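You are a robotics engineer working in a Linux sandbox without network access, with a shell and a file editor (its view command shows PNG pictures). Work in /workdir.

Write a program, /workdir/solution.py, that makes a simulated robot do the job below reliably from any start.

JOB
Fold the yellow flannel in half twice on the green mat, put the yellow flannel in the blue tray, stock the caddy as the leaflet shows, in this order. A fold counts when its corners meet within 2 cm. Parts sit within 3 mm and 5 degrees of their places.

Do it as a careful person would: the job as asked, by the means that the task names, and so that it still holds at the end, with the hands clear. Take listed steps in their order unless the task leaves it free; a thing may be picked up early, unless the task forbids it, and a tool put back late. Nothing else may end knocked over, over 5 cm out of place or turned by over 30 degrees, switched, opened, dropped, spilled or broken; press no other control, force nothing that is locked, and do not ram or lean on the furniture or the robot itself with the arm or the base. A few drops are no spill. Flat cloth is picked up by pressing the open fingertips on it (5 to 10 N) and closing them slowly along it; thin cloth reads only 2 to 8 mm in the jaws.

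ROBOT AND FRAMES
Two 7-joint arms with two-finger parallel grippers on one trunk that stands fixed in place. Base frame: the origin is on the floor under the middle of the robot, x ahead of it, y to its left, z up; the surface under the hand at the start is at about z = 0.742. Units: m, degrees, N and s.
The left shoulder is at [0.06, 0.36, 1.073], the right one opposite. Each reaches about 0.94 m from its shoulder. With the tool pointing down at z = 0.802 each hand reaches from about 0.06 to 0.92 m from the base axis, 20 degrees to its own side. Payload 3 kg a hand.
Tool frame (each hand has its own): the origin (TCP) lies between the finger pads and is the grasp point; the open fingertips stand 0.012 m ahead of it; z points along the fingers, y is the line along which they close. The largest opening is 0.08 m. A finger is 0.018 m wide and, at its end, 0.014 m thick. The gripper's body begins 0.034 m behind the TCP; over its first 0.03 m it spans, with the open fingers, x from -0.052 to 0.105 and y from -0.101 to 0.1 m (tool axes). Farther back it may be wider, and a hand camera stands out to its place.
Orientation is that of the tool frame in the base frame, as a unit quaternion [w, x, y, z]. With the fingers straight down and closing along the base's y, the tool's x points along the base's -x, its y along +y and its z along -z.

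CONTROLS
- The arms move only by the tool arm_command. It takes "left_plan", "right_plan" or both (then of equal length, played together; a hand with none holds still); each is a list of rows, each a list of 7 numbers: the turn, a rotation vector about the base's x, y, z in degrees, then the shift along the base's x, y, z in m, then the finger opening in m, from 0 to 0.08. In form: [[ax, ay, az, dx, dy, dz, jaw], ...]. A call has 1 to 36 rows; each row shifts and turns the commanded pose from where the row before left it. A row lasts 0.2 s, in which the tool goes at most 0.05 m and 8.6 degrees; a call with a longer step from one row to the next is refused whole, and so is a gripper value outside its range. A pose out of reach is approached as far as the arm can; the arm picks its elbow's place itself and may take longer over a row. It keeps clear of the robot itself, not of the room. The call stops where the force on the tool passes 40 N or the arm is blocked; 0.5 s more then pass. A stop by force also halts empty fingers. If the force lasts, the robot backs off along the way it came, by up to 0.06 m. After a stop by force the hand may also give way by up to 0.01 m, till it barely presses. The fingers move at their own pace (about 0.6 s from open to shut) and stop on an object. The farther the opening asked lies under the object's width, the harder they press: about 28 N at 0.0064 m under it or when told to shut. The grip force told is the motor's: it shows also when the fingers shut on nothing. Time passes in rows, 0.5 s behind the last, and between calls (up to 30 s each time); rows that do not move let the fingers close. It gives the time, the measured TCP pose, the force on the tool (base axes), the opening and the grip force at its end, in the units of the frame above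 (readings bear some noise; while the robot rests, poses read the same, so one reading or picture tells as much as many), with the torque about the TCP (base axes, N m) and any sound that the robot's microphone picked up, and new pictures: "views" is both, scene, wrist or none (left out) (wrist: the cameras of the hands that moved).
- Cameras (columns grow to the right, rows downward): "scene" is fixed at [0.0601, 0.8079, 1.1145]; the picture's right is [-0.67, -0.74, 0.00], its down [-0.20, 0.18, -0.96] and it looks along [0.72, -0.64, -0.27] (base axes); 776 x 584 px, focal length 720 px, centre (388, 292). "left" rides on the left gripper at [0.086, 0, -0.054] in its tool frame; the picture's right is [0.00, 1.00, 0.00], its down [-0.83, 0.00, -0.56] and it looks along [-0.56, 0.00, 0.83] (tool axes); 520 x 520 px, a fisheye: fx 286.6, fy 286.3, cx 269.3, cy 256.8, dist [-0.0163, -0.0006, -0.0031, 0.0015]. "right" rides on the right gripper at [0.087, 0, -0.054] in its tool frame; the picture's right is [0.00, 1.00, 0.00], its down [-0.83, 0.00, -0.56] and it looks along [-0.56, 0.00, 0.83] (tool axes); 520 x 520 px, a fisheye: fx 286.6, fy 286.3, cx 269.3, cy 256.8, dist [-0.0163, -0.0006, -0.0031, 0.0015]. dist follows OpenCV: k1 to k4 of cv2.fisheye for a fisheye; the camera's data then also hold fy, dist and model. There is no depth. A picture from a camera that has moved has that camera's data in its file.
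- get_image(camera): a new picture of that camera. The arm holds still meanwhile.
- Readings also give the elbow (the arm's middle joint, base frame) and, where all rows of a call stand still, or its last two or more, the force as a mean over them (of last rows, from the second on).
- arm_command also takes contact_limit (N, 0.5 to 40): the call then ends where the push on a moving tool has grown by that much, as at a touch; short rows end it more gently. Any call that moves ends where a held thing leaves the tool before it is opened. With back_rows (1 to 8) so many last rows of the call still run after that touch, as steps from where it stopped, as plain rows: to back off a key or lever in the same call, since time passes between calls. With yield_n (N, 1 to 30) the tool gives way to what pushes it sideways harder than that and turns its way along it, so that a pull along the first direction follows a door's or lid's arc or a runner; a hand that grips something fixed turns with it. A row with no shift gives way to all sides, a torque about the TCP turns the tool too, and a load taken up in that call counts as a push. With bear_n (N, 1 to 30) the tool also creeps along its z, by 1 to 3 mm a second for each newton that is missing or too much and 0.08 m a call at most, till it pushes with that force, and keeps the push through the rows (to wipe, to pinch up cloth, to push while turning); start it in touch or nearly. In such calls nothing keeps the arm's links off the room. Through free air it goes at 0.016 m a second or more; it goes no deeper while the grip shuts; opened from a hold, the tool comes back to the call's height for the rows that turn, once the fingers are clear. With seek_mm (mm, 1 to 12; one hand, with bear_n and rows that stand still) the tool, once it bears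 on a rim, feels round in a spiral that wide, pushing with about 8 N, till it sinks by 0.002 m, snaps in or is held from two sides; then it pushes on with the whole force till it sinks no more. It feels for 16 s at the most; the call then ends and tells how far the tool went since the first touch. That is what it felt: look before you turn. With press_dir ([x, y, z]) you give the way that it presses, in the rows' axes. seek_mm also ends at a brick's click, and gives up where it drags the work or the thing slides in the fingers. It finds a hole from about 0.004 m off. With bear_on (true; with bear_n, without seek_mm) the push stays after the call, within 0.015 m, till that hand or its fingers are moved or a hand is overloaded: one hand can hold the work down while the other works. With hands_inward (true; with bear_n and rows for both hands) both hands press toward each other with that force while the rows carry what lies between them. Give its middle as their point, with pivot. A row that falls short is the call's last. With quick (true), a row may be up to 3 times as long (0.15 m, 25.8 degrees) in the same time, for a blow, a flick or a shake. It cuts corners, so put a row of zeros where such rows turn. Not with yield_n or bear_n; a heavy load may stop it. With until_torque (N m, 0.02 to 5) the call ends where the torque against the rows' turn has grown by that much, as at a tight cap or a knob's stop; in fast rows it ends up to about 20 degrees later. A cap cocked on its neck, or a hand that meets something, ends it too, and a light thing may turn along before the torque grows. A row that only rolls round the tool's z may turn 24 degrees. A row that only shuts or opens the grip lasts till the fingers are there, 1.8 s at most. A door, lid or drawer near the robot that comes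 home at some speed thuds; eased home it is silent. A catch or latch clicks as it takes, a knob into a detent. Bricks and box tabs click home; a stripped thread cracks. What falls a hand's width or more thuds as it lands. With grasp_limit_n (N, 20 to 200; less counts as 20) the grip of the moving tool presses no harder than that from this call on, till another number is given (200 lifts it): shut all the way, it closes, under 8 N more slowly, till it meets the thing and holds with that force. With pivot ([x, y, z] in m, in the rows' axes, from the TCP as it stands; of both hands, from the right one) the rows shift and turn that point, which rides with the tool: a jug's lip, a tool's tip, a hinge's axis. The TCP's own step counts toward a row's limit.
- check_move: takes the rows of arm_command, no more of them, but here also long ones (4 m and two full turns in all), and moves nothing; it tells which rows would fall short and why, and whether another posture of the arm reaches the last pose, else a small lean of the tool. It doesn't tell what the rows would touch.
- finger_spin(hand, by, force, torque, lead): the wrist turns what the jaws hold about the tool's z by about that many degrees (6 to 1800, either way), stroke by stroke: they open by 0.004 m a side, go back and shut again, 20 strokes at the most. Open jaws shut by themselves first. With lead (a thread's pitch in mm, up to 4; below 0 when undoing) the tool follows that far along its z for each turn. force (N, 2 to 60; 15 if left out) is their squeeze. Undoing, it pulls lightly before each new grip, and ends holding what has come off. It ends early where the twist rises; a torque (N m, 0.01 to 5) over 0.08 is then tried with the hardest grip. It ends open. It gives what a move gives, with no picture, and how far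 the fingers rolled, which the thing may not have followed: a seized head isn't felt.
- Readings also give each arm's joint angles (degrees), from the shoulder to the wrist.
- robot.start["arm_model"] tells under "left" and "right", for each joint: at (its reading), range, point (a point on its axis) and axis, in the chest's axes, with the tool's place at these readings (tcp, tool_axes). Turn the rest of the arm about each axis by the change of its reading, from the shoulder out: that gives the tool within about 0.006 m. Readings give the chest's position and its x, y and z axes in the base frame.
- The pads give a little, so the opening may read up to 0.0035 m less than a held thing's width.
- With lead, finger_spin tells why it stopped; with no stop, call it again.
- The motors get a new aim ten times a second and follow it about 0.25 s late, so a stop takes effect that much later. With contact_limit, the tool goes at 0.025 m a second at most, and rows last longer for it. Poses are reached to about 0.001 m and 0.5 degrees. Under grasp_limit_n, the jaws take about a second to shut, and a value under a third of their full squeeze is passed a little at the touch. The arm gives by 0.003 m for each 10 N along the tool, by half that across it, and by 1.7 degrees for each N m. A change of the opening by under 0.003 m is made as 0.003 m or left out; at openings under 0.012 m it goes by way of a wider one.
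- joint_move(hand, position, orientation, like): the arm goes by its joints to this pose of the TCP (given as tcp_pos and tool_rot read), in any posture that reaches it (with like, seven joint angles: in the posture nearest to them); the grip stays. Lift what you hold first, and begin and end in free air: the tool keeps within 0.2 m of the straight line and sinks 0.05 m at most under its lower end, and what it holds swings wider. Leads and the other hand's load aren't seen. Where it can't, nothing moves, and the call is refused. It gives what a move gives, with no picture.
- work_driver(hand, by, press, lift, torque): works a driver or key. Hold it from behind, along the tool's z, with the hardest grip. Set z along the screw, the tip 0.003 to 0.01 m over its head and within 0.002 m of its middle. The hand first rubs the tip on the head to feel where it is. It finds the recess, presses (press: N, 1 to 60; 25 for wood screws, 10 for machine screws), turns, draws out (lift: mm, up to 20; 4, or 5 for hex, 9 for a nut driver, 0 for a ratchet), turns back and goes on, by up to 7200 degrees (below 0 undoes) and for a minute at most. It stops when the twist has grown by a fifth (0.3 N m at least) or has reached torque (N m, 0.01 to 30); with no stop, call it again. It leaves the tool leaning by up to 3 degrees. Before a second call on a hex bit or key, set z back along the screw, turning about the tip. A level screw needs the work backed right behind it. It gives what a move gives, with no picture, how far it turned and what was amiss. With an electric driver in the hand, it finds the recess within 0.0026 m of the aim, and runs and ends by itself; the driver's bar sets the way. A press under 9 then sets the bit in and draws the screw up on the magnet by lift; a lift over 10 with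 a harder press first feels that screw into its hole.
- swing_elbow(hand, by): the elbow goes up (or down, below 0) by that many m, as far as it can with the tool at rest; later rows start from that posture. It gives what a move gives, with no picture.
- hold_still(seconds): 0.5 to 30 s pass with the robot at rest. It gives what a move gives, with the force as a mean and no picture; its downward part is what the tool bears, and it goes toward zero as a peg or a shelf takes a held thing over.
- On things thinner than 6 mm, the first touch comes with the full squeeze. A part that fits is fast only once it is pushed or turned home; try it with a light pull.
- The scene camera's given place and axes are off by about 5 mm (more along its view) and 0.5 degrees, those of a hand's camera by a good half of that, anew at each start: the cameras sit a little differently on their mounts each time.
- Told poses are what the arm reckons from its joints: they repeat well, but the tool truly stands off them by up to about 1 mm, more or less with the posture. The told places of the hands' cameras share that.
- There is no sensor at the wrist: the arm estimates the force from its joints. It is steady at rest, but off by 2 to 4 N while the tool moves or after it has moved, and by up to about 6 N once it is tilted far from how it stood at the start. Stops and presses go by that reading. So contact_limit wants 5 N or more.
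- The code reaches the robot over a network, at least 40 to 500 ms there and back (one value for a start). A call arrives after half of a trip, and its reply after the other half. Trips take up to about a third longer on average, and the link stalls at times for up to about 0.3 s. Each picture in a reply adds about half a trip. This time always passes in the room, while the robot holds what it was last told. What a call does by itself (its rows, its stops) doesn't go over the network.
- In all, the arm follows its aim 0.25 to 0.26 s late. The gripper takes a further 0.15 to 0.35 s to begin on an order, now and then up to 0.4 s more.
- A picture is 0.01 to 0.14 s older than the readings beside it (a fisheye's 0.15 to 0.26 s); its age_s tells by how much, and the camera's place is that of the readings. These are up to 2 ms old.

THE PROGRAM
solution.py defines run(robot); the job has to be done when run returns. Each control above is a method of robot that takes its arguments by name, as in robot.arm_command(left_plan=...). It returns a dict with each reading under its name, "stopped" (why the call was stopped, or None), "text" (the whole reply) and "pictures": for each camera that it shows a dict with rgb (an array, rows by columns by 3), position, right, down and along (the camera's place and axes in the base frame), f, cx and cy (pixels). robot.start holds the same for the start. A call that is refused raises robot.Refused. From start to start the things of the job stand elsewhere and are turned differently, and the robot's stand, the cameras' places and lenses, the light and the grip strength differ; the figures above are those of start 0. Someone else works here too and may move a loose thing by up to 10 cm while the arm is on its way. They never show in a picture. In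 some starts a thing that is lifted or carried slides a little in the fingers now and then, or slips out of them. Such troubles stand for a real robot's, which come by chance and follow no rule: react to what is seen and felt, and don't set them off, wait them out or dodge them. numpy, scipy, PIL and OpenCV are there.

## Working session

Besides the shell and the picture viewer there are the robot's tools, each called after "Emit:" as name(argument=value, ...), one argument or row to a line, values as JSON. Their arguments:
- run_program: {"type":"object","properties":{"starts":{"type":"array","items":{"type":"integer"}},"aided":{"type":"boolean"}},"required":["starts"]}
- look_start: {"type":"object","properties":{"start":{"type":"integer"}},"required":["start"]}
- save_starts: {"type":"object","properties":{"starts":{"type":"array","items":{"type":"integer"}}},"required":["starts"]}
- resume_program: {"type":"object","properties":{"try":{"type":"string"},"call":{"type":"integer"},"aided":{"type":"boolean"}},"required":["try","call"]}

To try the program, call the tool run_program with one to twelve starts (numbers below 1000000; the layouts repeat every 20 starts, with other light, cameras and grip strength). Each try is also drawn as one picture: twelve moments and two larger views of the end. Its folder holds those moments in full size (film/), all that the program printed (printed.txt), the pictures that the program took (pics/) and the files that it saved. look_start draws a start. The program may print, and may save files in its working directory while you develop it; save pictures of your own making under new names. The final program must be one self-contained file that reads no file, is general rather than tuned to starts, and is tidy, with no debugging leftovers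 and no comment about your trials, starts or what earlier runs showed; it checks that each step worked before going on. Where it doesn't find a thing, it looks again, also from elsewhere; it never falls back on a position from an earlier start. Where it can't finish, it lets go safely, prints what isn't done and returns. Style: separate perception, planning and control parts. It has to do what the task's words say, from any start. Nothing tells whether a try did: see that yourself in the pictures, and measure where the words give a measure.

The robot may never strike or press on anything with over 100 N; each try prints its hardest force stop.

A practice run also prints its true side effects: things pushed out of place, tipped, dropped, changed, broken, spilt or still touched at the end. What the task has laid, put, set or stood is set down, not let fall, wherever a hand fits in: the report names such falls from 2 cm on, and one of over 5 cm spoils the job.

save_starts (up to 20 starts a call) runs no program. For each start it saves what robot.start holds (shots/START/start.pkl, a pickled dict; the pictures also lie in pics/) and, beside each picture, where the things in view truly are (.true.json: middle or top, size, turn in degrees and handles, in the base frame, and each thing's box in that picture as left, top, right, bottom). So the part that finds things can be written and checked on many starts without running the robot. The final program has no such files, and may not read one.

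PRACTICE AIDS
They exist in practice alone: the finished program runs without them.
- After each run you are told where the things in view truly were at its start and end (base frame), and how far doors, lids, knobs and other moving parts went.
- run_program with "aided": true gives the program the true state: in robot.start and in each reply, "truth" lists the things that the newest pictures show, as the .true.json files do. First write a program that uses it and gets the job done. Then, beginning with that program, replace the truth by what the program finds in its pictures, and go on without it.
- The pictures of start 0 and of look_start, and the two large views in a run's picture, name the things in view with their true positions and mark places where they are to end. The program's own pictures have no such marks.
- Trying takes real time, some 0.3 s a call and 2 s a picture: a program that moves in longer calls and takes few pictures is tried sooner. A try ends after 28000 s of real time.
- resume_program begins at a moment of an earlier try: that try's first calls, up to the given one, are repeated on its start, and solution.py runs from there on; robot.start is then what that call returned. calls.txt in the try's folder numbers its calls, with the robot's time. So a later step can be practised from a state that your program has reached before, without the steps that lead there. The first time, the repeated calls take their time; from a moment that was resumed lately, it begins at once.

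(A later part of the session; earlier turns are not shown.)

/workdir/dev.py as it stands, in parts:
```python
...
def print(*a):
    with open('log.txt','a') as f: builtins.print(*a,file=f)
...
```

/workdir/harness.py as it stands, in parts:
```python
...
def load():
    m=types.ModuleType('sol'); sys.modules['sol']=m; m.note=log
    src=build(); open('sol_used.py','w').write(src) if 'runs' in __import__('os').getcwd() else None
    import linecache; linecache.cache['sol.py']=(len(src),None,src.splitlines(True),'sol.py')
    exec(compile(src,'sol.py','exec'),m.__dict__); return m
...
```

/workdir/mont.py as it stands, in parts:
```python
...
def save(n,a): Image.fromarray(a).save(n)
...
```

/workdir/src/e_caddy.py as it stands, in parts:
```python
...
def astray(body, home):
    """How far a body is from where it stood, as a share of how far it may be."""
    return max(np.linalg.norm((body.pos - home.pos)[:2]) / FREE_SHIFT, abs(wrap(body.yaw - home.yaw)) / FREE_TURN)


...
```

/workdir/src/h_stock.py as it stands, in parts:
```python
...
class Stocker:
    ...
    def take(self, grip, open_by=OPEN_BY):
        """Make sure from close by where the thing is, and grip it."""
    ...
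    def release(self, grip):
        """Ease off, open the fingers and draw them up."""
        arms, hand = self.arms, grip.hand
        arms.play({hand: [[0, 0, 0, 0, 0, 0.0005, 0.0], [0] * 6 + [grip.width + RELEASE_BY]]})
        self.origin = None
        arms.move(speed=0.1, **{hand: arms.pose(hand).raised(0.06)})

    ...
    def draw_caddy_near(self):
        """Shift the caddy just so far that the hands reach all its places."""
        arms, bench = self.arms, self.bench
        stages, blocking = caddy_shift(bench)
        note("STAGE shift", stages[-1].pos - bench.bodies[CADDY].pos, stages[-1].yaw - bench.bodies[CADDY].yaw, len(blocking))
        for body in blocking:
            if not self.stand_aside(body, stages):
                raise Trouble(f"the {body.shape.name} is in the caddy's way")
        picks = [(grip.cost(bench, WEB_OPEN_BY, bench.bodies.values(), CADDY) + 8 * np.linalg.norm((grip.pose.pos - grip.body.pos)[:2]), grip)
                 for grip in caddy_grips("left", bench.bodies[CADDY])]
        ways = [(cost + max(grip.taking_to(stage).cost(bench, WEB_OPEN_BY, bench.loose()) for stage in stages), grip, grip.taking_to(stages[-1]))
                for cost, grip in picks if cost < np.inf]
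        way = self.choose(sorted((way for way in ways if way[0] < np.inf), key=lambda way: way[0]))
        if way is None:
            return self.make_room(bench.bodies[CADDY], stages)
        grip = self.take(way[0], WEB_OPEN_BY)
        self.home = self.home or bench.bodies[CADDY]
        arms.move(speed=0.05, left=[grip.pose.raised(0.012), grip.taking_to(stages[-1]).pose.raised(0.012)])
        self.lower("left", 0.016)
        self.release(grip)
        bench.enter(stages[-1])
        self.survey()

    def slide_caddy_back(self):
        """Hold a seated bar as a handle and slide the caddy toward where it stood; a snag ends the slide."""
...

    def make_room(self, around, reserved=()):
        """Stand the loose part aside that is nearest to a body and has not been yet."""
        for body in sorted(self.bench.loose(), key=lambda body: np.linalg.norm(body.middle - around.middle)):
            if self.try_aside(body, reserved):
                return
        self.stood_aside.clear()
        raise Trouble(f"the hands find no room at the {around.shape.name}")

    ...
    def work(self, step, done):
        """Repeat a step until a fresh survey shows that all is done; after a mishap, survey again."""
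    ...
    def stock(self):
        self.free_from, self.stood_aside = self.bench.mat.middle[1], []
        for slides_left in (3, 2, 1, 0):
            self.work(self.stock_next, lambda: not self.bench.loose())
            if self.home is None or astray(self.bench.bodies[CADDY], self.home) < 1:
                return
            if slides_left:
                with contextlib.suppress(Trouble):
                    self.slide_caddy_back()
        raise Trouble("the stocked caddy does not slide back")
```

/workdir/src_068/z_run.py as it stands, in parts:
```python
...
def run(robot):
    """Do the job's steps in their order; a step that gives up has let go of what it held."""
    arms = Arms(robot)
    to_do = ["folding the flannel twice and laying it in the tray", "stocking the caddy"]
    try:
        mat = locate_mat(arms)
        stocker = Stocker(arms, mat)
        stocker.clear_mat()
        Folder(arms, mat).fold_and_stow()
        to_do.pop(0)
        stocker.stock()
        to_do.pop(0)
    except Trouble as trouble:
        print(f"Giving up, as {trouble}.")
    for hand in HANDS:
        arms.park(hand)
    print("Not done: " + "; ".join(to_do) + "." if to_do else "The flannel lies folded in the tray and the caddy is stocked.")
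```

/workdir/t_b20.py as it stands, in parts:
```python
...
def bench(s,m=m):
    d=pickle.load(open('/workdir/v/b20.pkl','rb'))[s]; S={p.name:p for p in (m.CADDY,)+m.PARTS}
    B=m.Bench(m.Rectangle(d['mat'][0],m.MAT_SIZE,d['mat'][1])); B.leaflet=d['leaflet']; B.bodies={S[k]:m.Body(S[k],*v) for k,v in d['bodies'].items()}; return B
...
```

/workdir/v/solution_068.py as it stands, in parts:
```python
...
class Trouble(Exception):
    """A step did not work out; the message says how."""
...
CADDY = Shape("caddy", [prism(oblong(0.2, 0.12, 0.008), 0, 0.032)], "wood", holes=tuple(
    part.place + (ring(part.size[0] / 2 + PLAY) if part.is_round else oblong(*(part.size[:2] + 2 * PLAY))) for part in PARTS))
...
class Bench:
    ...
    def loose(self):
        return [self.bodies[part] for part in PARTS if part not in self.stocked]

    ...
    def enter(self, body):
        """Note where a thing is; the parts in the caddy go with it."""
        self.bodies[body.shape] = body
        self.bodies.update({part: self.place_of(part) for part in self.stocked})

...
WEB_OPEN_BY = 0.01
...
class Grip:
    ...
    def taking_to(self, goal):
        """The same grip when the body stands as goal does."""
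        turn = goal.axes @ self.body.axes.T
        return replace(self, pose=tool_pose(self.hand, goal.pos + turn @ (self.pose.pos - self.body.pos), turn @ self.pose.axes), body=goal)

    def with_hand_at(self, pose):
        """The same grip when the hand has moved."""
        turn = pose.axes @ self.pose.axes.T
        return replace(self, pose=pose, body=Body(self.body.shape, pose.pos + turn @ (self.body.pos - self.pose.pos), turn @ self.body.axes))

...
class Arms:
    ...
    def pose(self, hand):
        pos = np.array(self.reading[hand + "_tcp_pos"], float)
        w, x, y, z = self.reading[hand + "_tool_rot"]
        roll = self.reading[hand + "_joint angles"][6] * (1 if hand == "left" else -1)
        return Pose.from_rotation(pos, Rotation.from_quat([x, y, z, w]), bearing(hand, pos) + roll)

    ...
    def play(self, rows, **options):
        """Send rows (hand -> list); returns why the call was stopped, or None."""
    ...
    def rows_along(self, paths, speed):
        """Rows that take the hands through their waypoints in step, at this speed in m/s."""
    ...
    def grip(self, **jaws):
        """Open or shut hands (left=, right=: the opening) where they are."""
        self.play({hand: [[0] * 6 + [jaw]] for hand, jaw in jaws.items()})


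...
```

```bash
cd /workdir; for s in 3 9 11 0 13 19; do echo == $s; awk '/STAGE back/{f=1} f' runs/069_start$s/log.txt | grep -E "STAGE|slide_caddy_back|seated|mishap|chose" | cut -c1-260 | grep -v "check_move" | head -24; done 2>&1 | head -120
python3 - <<'E'
from PIL import Image
import glob
W=Image.new('RGB',(3*520,1040))
for k,s in enumerate((3,9,11,0,13,19)): W.paste(Image.open(sorted(glob.glob(f'runs/069_start{s}/c*_left.png'))[-1]),(520*(k%3),520*(k//3)))
W.save('v/a.png')
E
```

```text
== 3
STAGE back [0.8079, 0.1578, 0.7401] 15.6574 home [0.8767, 0.14, 0.7403] 15.8606
[173] slide_caddy_back>choose>possible t= r=3  
chose 1.7883 left -74.3415 [1.3634, -4.9504] -74.2055 [1.3752, -4.9471]
[176] slide_caddy_back>take>look t= r=2 {'camera': 'left'}  [[0.724, -0.105, 0.743], [0.807, -0.16, 0.743], [0.736, -0.298, 0.748], [0.801, -0.217, 0.789]] 0.19
[178] slide_caddy_back>take>lower t=282.6 r=2 {'contact_limit': 7}  l:[0.7544, 0.1063, 0.7999] F[1.3, -0.7, -0.2] T[-0.04, 0.22, 0.23] w0.0458 g0.1 r-0.19
[179] slide_caddy_back>take>grip t=284.2 r=3   l:[0.7545, 0.1063, 0.8] F[1.4, -0.8, -0.1] T[-0.06, 0.23, 0.24] w0.0357 g39.1 r-0.19
[180] stock>slide_caddy_back t=286.8 r=7 {'contact_limit': 15}  l:[0.799, 0.0936, 0.8] F[-2.3, -0.4, 2.1] T[-0.33, 0.4, 0.27] w0.0357 g39.1 r-0.11
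[181] stock>slide_caddy_back>release t=288.1 r=2   l:[0.8004, 0.0937, 0.7998] F[0.3, 0.2, -1.1] T[-0.29, 0.09, 0.14] w0.0437 g0.0 r-0.2
seated red bar 0.7959 [-0.0, -0.0004, -0.0008]
seated blue bar 0.9342 [0.0001, 0.0004, 0.0005]
seated orange bob 0.8408 [-0.0001, -0.0, -0.0012]
seated bottle 0.8372 [-0.0004, 0.0001, -0.0011]
seated white bar 0.9079 [-0.0002, 0.0, -0.0003]
seated grey bob 0.9041 [-0.0, -0.0001, 0.0002]
== 9
STAGE back [0.8413, 0.3097, 0.7403] 76.7652 home [0.8652, 0.309, 0.7402] 136.9587
[188] slide_caddy_back>choose>possible t= r=2  
chose 1.9579 left -13.2487 [19.7511, -4.5683] 32.6947 [17.0173, 11.0176]
[191] slide_caddy_back>take>look t= r=2 {'camera': 'left'}  [[0.767, -0.013, 0.743], [0.846, -0.083, 0.748], [0.761, -0.23, 0.743], [0.828, -0.108, 0.769]] 0.22
[193] slide_caddy_back>take>lower t=303.5 r=2 {'contact_limit': 7}  l:[0.8897, 0.3665, 0.8005] F[-1.4, 0.4, 2.2] T[-0.21, 0.15, 0.08] w0.0458 g0.1 r0.14
[194] slide_caddy_back>take>grip t=305.2 r=3   l:[0.8897, 0.3665, 0.8003] F[-1.3, 0.7, 2.0] T[-0.21, 0.14, 0.08] w0.0357 g22.7 r0.14
[195] stock>slide_caddy_back t=307.6 r=5 {'contact_limit': 15}  l:[0.8536, 0.3839, 0.8006] F[0.9, 0.2, 0.7] T[-0.09, 0.1, -0.28] w0.0357 g23.3 r-0.13
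[196] stock>slide_caddy_back>release t=309.1 r=3   l:[0.8537, 0.3841, 0.8008] F[0.4, 0.8, 0.6] T[-0.1, 0.08, -0.08] w0.0438 g0.0 r-0.07
seated red bar 0.8406 [-0.0001, 0.0001, 0.0004]
seated blue bar 0.7462 [-0.0001, -0.0002, -0.0003]
seated orange bob 0.8354 [0.0002, -0.0007, -0.0004]
seated bottle 0.7926 [-0.0001, -0.0009, -0.0006]
seated white bar 0.9737 [-0.0001, -0.0005, -0.0003]
seated grey bob 0.85 [0.0003, -0.0003, 0.0009]
== 11
STAGE back [0.8247, 0.2553, 0.7405] 80.6479 home [0.8489, 0.251, 0.7413] 140.7842
[173] slide_caddy_back>choose>possible t= r=3  
chose 1.8282 left -9.3424 [10.2047, -1.7877] 36.5439 [8.3868, 6.0821]
[176] slide_caddy_back>take>look t= r=2 {'camera': 'left'}  [[0.689, 0.032, 0.743], [0.724, -0.076, 0.743], [0.583, -0.177, 0.743], [0.752, -0.163, 0.746]] 0.25
[178] slide_caddy_back>take>lower t=280.1 r=2 {'contact_limit': 7}  l:[0.8705, 0.3154, 0.8006] F[-0.7, 1.6, 0.5] T[-0.09, -0.14, -0.08] w0.0455 g0.1 r-0.09
[179] slide_caddy_back>take>grip t=281.6 r=3   l:[0.8706, 0.3154, 0.8008] F[-0.7, 1.7, 0.3] T[-0.09, -0.15, -0.08] w0.0357 g35.9 r-0.09
[180] stock>slide_caddy_back t=283.7 r=5 {'contact_limit': 15}  l:[0.8323, 0.327, 0.8009] F[0.3, 0.3, 1.2] T[-0.18, 0.27, -0.49] w0.0357 g36.3 r0.13
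[181] stock>slide_caddy_back>release t=285.4 r=3   l:[0.8326, 0.3265, 0.8011] F[1.2, -0.2, 0.3] T[0.08, 0.26, -0.06] w0.0437 g0.0 r-0.21
seated red bar 0.9145 [-0.0001, 0.0002, 0.0007]
seated blue bar 0.806 [-0.0002, -0.0007, 0.0]
seated orange bob 0.7716 [0.0001, 0.0002, -0.0001]
seated bottle 0.8859 [-0.0, 0.0002, -0.0005]
seated white bar 0.9737 [-0.0003, -0.0001, 0.0001]
seated grey bob 0.8723 [0.0, -0.0, -0.0]
== 0
STAGE back [0.8042, 0.2126, 0.7405] 90.5213 home [0.8485, 0.2082, 0.7412] 90.1964
[164] slide_caddy_back>choose>possible t= r=4  
chose 1.7696 left 0.5742 [15.2472, -0.2474] 0.3224 [15.246, -0.3144]
[167] slide_caddy_back>take>look t= r=2 {'camera': 'left'}  [[0.7, 0.059, 0.743], [0.766, -0.032, 0.745], [0.677, -0.169, 0.743], [0.727, -0.04, 0.784]] 0.2
[169] slide_caddy_back>take>lower t=289.6 r=2 {'contact_limit': 7}  l:[0.8393, 0.2817, 0.7997] F[0.5, 2.4, -1.2] T[-0.3, 0.07, 0.06] w0.0458 g0.1 r-0.36
[170] slide_caddy_back>take>grip t=291.5 r=3   l:[0.8393, 0.2816, 0.7998] F[0.6, 2.3, -1.2] T[-0.32, 0.06, 0.05] w0.0357 g28.1 r-0.36
[171] stock>slide_caddy_back t=293.6 r=5 {'contact_limit': 15}  l:[0.8721, 0.2754, 0.8001] F[-5.7, 2.0, -0.2] T[-0.05, -0.33, -0.23] w0.0357 g28.0 r-0.34
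[172] stock>slide_caddy_back>release t=295.4 r=3   l:[0.874, 0.2752, 0.8001] F[0.1, 0.6, -2.3] T[-0.13, -0.17, 0.17] w0.0438 g0.0 r-0.61
seated red bar 0.95 [-0.0001, -0.0002, 0.0005]
seated blue bar 0.8522 [-0.0001, 0.0, -0.0002]
seated orange bob 0.7949 [0.0001, 0.0004, -0.0004]
seated bottle 0.8774 [0.0001, 0.0004, -0.0008]
seated white bar 0.9589 [-0.0001, -0.0, 0.0006]
seated grey bob 0.922 [0.0002, 0.0006, 0.0009]
== 13
STAGE back [0.8328, 0.3202, 0.7406] -140.4245 home [0.8769, 0.3177, 0.7411] -167.9838
[154] slide_caddy_back>choose>possible t= r=3  
chose 1.2838 left 39.5758 [0.2019, -0.3774] 18.0165 [0.0491, -0.4252]
[157] slide_caddy_back>take>look t= r=2 {'camera': 'left'}  [[0.687, 0.071, 0.743], [0.742, -0.028, 0.743], [0.613, -0.114, 0.744], [0.718, -0.063, 0.794]] 0.23
[159] slide_caddy_back>take>lower t=240.1 r=3 {'contact_limit': 7}  l:[0.7593, 0.3076, 0.8006] F[0.0, 0.8, 0.1] T[-0.06, -0.18, -0.03] w0.0322 g0.1 r-0.28
[160] slide_caddy_back>take>grip t=241.3 r=2   l:[0.7592, 0.3077, 0.8003] F[1.0, 1.5, 1.8] T[-0.08, -0.05, -0.16] w0.0218 g21.5 r-0.79
[161] stock>slide_caddy_back t=243.5 r=4 {'contact_limit': 15}  l:[0.7936, 0.3322, 0.7999] F[-3.7, -1.5, 0.0] T[-0.19, -0.43, -0.03] w0.0218 g21.4 r-0.63
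[162] stock>slide_caddy_back>release t=244.8 r=2   l:[0.7935, 0.3324, 0.8012] F[-1.1, -0.1, -0.5] T[-0.17, -0.36, -0.09] w0.03 g0.1 r-0.63
seated red bar 0.9367 [0.0001, 0.0011, 0.001]
seated blue bar 0.8514 [-0.0001, 0.0007, -0.0]
seated orange bob 0.75 [-0.0, -0.0001, 0.0004]
seated bottle 0.8995 [-0.0001, 0.0004, -0.0009]
seated white bar 0.9342 [-0.0001, 0.0006, 0.0008]
seated grey bob 0.7902 [-0.0, -0.0001, -0.0001]
== 19
STAGE back [0.7955, 0.3278, 0.7402] 124.5478 home [0.8433, 0.3277, 0.7401] 151.6658
[194] slide_caddy_back>choose>possible t= r=4  
chose 1.3174 left -55.452 [0.2145, -0.0037] -34.0081 [0.201, 0.075]
[197] slide_caddy_back>take>look t= r=2 {'camera': 'left'}  [[0.681, 0.059, 0.743], [0.749, -0.022, 0.743], [0.645, -0.166, 0.743], [0.757, -0.097, 0.743]] 0.23
[199] slide_caddy_back>take>lower t=315.7 r=2 {'contact_limit': 7}  l:[0.7894, 0.4035, 0.8004] F[-0.1, 0.3, 1.1] T[-0.1, 0.05, 0.06] w0.0324 g0.1 r0.15
[200] slide_caddy_back>take>grip t=317.0 r=2   l:[0.7894, 0.4036, 0.8005] F[-0.1, 0.2, 1.3] T[-0.06, 0.07, 0.07] w0.0216 g23.9 r0.15
[201] stock>slide_caddy_back t=318.3 r=4 {'contact_limit': 15}  l:[0.7986, 0.3938, 0.8004] F[-0.7, 1.0, 0.0] T[-0.19, -0.1, -0.18] w0.0216 g23.4 r0.36
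[202] stock>slide_caddy_back>release t=319.8 r=3   l:[0.7985, 0.394, 0.8004] F[-0.5, 1.5, -0.5] T[-0.16, -0.04, 0.05] w0.0296 g0.0 r0.36
seated red bar 0.8224 [0.0001, -0.0002, 0.0007]
seated blue bar 0.8146 [-0.0002, 0.0002, -0.0003]
seated orange bob 0.7778 [-0.0001, 0.0001, -0.0012]
seated bottle 0.7381 [-0.0002, -0.0004, -0.001]
seated white bar 0.8618 [-0.0003, 0.0006, 0.0]
seated grey bob 0.831 [-0.0002, -0.0003, -0.0001]
```

View /workdir/v/a.png

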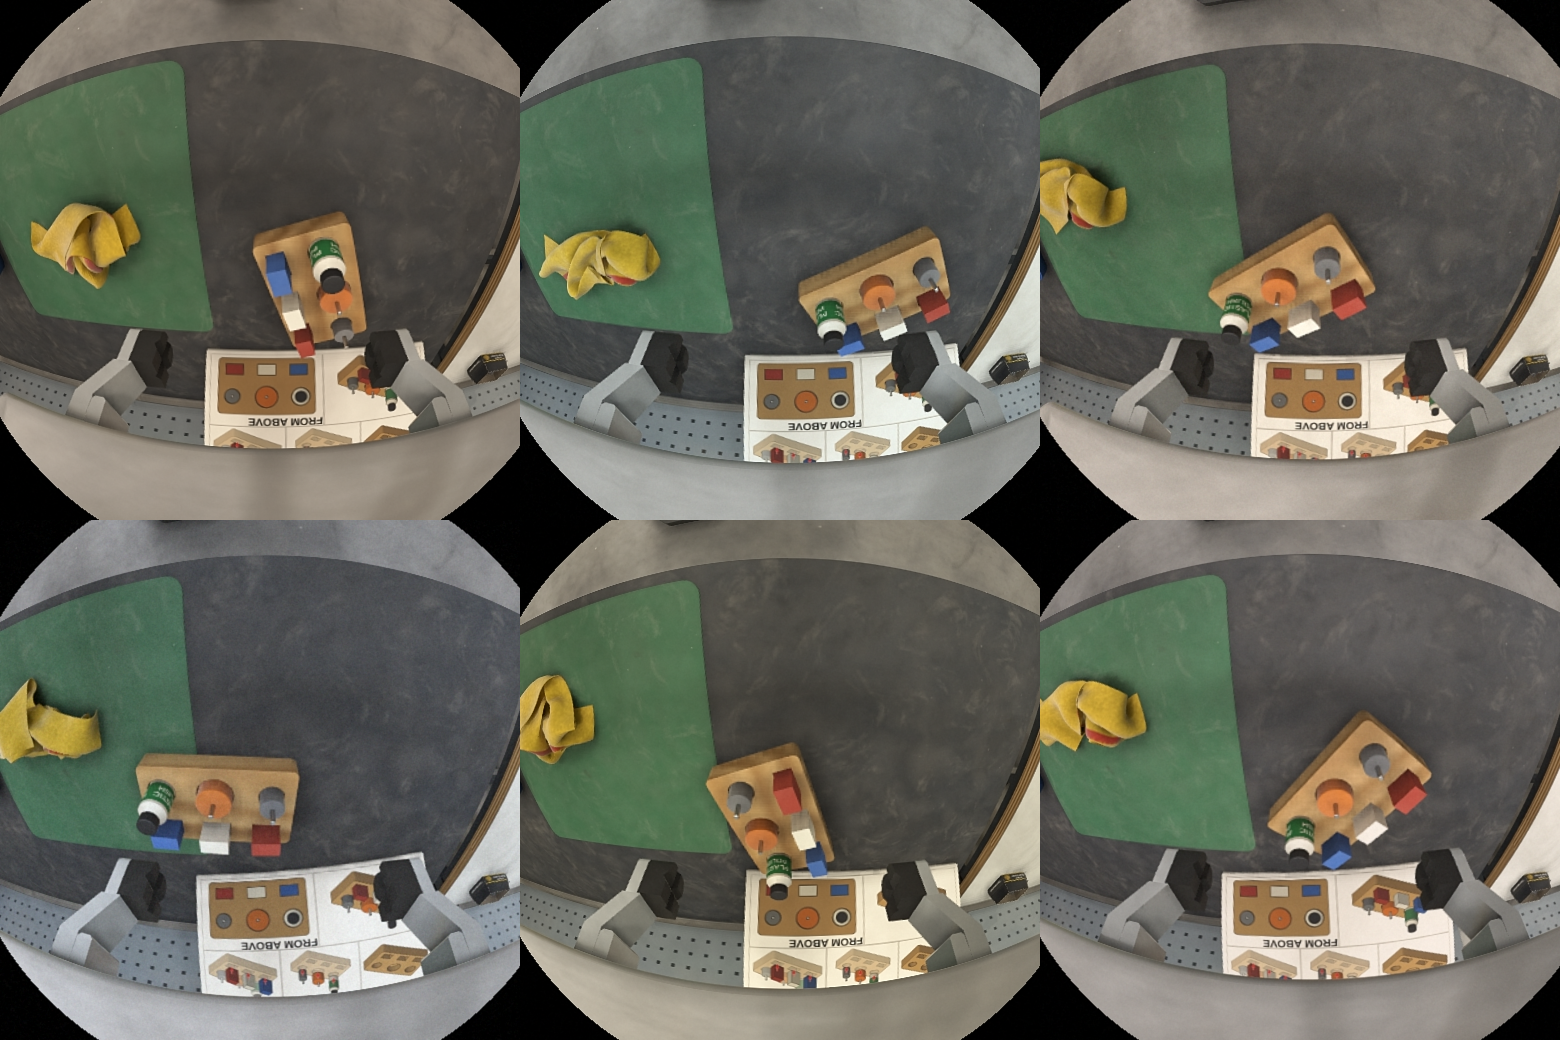

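```bash
cd /workdir; python3 - <<'E'
import json,glob
for s in (3,9,11,0,13,19):
    T=json.load(open(sorted(glob.glob(f'runs/069_start{s}/c*_left.json'))[-1]))['truth']
    print(s,[(t['name'][:12],t['tilt'],t['yaw']) for t in T if 'tilt' in t and 'tray' not in t['name']])
p='src/h_stock.py'; s=open(p).read()
old=s[s.index("        grip = self.take(way[0], WEB_OPEN_BY)\n        self.origin = None"):s.index("    def make_room(")]
s=s.replace(old,'''        grip = self.take(way[0], WEB_OPEN_BY)
        self.origin = None
        try:
            arms.play(arms.rows_along({grip.hand: [grip.taking_to(way[1].body).pose]}, 0.04), contact_limit=15)
            bench.enter(replace(grip, body=bench.bodies[CADDY]).with_hand_at(arms.pose(grip.hand)).body)
        finally:
            self.release(grip)

''')
s=s[:s.index("        for slides_left in")]+'''        self.work(self.stock_next, lambda: not self.bench.loose())

    def caddy_is_home(self):
        return self.home is None or astray(self.bench.bodies[CADDY], self.home) < 1

    def return_caddy(self):
        """Slide the caddy back if it had to be shifted far, and see each time that it is still stocked."""
        for _ in range(3):
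            if not self.caddy_is_home():
                with contextlib.suppress(Trouble):
                    self.slide_caddy_back()
                self.stock()
        if not self.caddy_is_home():
            raise Trouble("the caddy does not slide back")
'''
open(p,'w').write(s)
p='src/z_run.py'; s=open(p).read()
s=s.replace('''"stocking the caddy"]''','''"stocking the caddy", "leaving the stocked caddy where it stood"]''')
s=s.replace('''        stocker.stock()
        to_do.pop(0)
''','''        stocker.stock()
        to_do.pop(0)
        stocker.return_caddy()
        to_do.pop(0)
''')
open(p,'w').write(s)
E
python3 build.py; diff v/solution_068.py solution.py; python3 -m pyflakes solution.py 2>&1 | head; awk 'length>150' solution.py | wc -l; rm -rf src_070; cp -r src src_070
```

```text
3 [('polishing ca', 0, 18.0), ('polish bottl', 0, 104.0), ('large felt b', 0, -140.0), ('small felt b', 0, 86.0), ('compound bar', 0, -162.0), ('compound bar', 0, -161.0), ('compound bar', 0, 16.0)]
9 [('polishing ca', 0, 119.0), ('polish bottl', 0, -84.0), ('large felt b', 0, -30.0), ('small felt b', 0, 39.0), ('compound bar', 0, -61.0), ('compound bar', 0, -58.0), ('compound bar', 0, -61.0)]
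11 [('polishing ca', 1, 123.0), ('polish bottl', 1, -25.0), ('large felt b', 1, 50.0), ('small felt b', 1, 59.0), ('compound bar', 1, 123.0), ('compound bar', 1, 125.0), ('compound bar', 1, 123.0)]
0 [('polishing ca', 1, 86.0), ('polish bottl', 1, -78.0), ('large felt b', 1, 133.0), ('small felt b', 1, -110.0), ('compound bar', 1, 86.0), ('compound bar', 1, 89.0), ('compound bar', 1, 86.0)]
13 [('polishing ca', 1, -162.0), ('polish bottl', 1, -153.0), ('large felt b', 1, -158.0), ('small felt b', 1, -138.0), ('compound bar', 1, -162.0), ('compound bar', 1, -162.0), ('compound bar', 1, 18.0)]
19 [('polishing ca', 0, 143.0), ('polish bottl', 0, 108.0), ('large felt b', 0, -124.0), ('small felt b', 0, 92.0), ('compound bar', 0, -37.0), ('compound bar', 0, -35.0), ('compound bar', 0, 142.0)]
2297 lines
1210a1211
> FREE_SHIFT, FREE_TURN = 0.047, 28.5         # how far from where it stood the caddy may be left
1358a1360,1383
> def astray(body, home):
>     """How far a body is from where it stood, as a share of how far it may be."""
>     return max(np.linalg.norm((body.pos - home.pos)[:2]) / FREE_SHIFT, abs(wrap(body.yaw - home.yaw)) / FREE_TURN)
> 
> 
> def caddy_between(caddy, home, share):
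>     """The caddy this share of the way to where it stood."""
>     return caddy.moved(share * wrap(home.yaw - caddy.yaw) * UP, share * at(home.pos - caddy.pos, 0))
> 
> 
> def slides_back(bench, home):
>     """Ways to slide the stocked caddy most of the way home by one of its bars, as the grips at both ends; the easiest first."""
>     caddy, ways = bench.bodies[CADDY], []
>     for rest, part in itertools.product((0.5, 0.8), LEAFLET_STEPS[1]):
>         stages = [caddy_between(caddy, home, share) for share in np.linspace(1 - rest / astray(caddy, home), 0, 3)]
>         around = [[stage] + [seated(other, stage) for other in PARTS if other is not part] for stage in stages]
>         for hand, tilt in itertools.product(HANDS, TILTS):
>             for grip in grips_on(hand, bench.place_of(part), tilt):
>                 grips = [grip.taking_to(seated(part, stage)) for stage in stages]
>                 cost = max(moved.cost(bench, WEB_OPEN_BY, others, CADDY) for moved, others in zip(grips, around))
>                 ways.append((cost + 2 * rest, grip, grips[0]))
>     return sorted((way for way in ways if way[0] < np.inf), key=lambda way: way[0])
> 
> 
1952a1978
>         self.home = None        # the caddy as it stood before it was shifted
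2123a2150
>         self.home = self.home or bench.bodies[CADDY]
2129a2157,2170
>     def slide_caddy_back(self):
>         """Hold a seated bar as a handle and slide the caddy toward where it stood; a snag ends the slide."""
>         arms, bench = self.arms, self.bench
>         way = self.choose(slides_back(bench, self.home))
>         if way is None:
>             raise Trouble("the hands find no hold on the caddy")
>         grip = self.take(way[0], WEB_OPEN_BY)
>         self.origin = None
>         try:
>             arms.play(arms.rows_along({grip.hand: [grip.taking_to(way[1].body).pose]}, 0.04), contact_limit=15)
>             bench.enter(replace(grip, body=bench.bodies[CADDY]).with_hand_at(arms.pose(grip.hand)).body)
>         finally:
>             self.release(grip)
> 
2198a2240,2252
>     def caddy_is_home(self):
>         return self.home is None or astray(self.bench.bodies[CADDY], self.home) < 1
> 
>     def return_caddy(self):
>         """Slide the caddy back if it had to be shifted far, and see each time that it is still stocked."""
>         for _ in range(3):
>             if not self.caddy_is_home():
>                 with contextlib.suppress(Trouble):
>                     self.slide_caddy_back()
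>                 self.stock()
>         if not self.caddy_is_home():
>             raise Trouble("the caddy does not slide back")
> 
2228c2282
<     to_do = ["folding the flannel twice and laying it in the tray", "stocking the caddy"]
---
>     to_do = ["folding the flannel twice and laying it in the tray", "stocking the caddy", "leaving the stocked caddy where it stood"]
2235a2290,2291
>         to_do.pop(0)
>         stocker.return_caddy()
python3.13: No module named pyflakes
0
```

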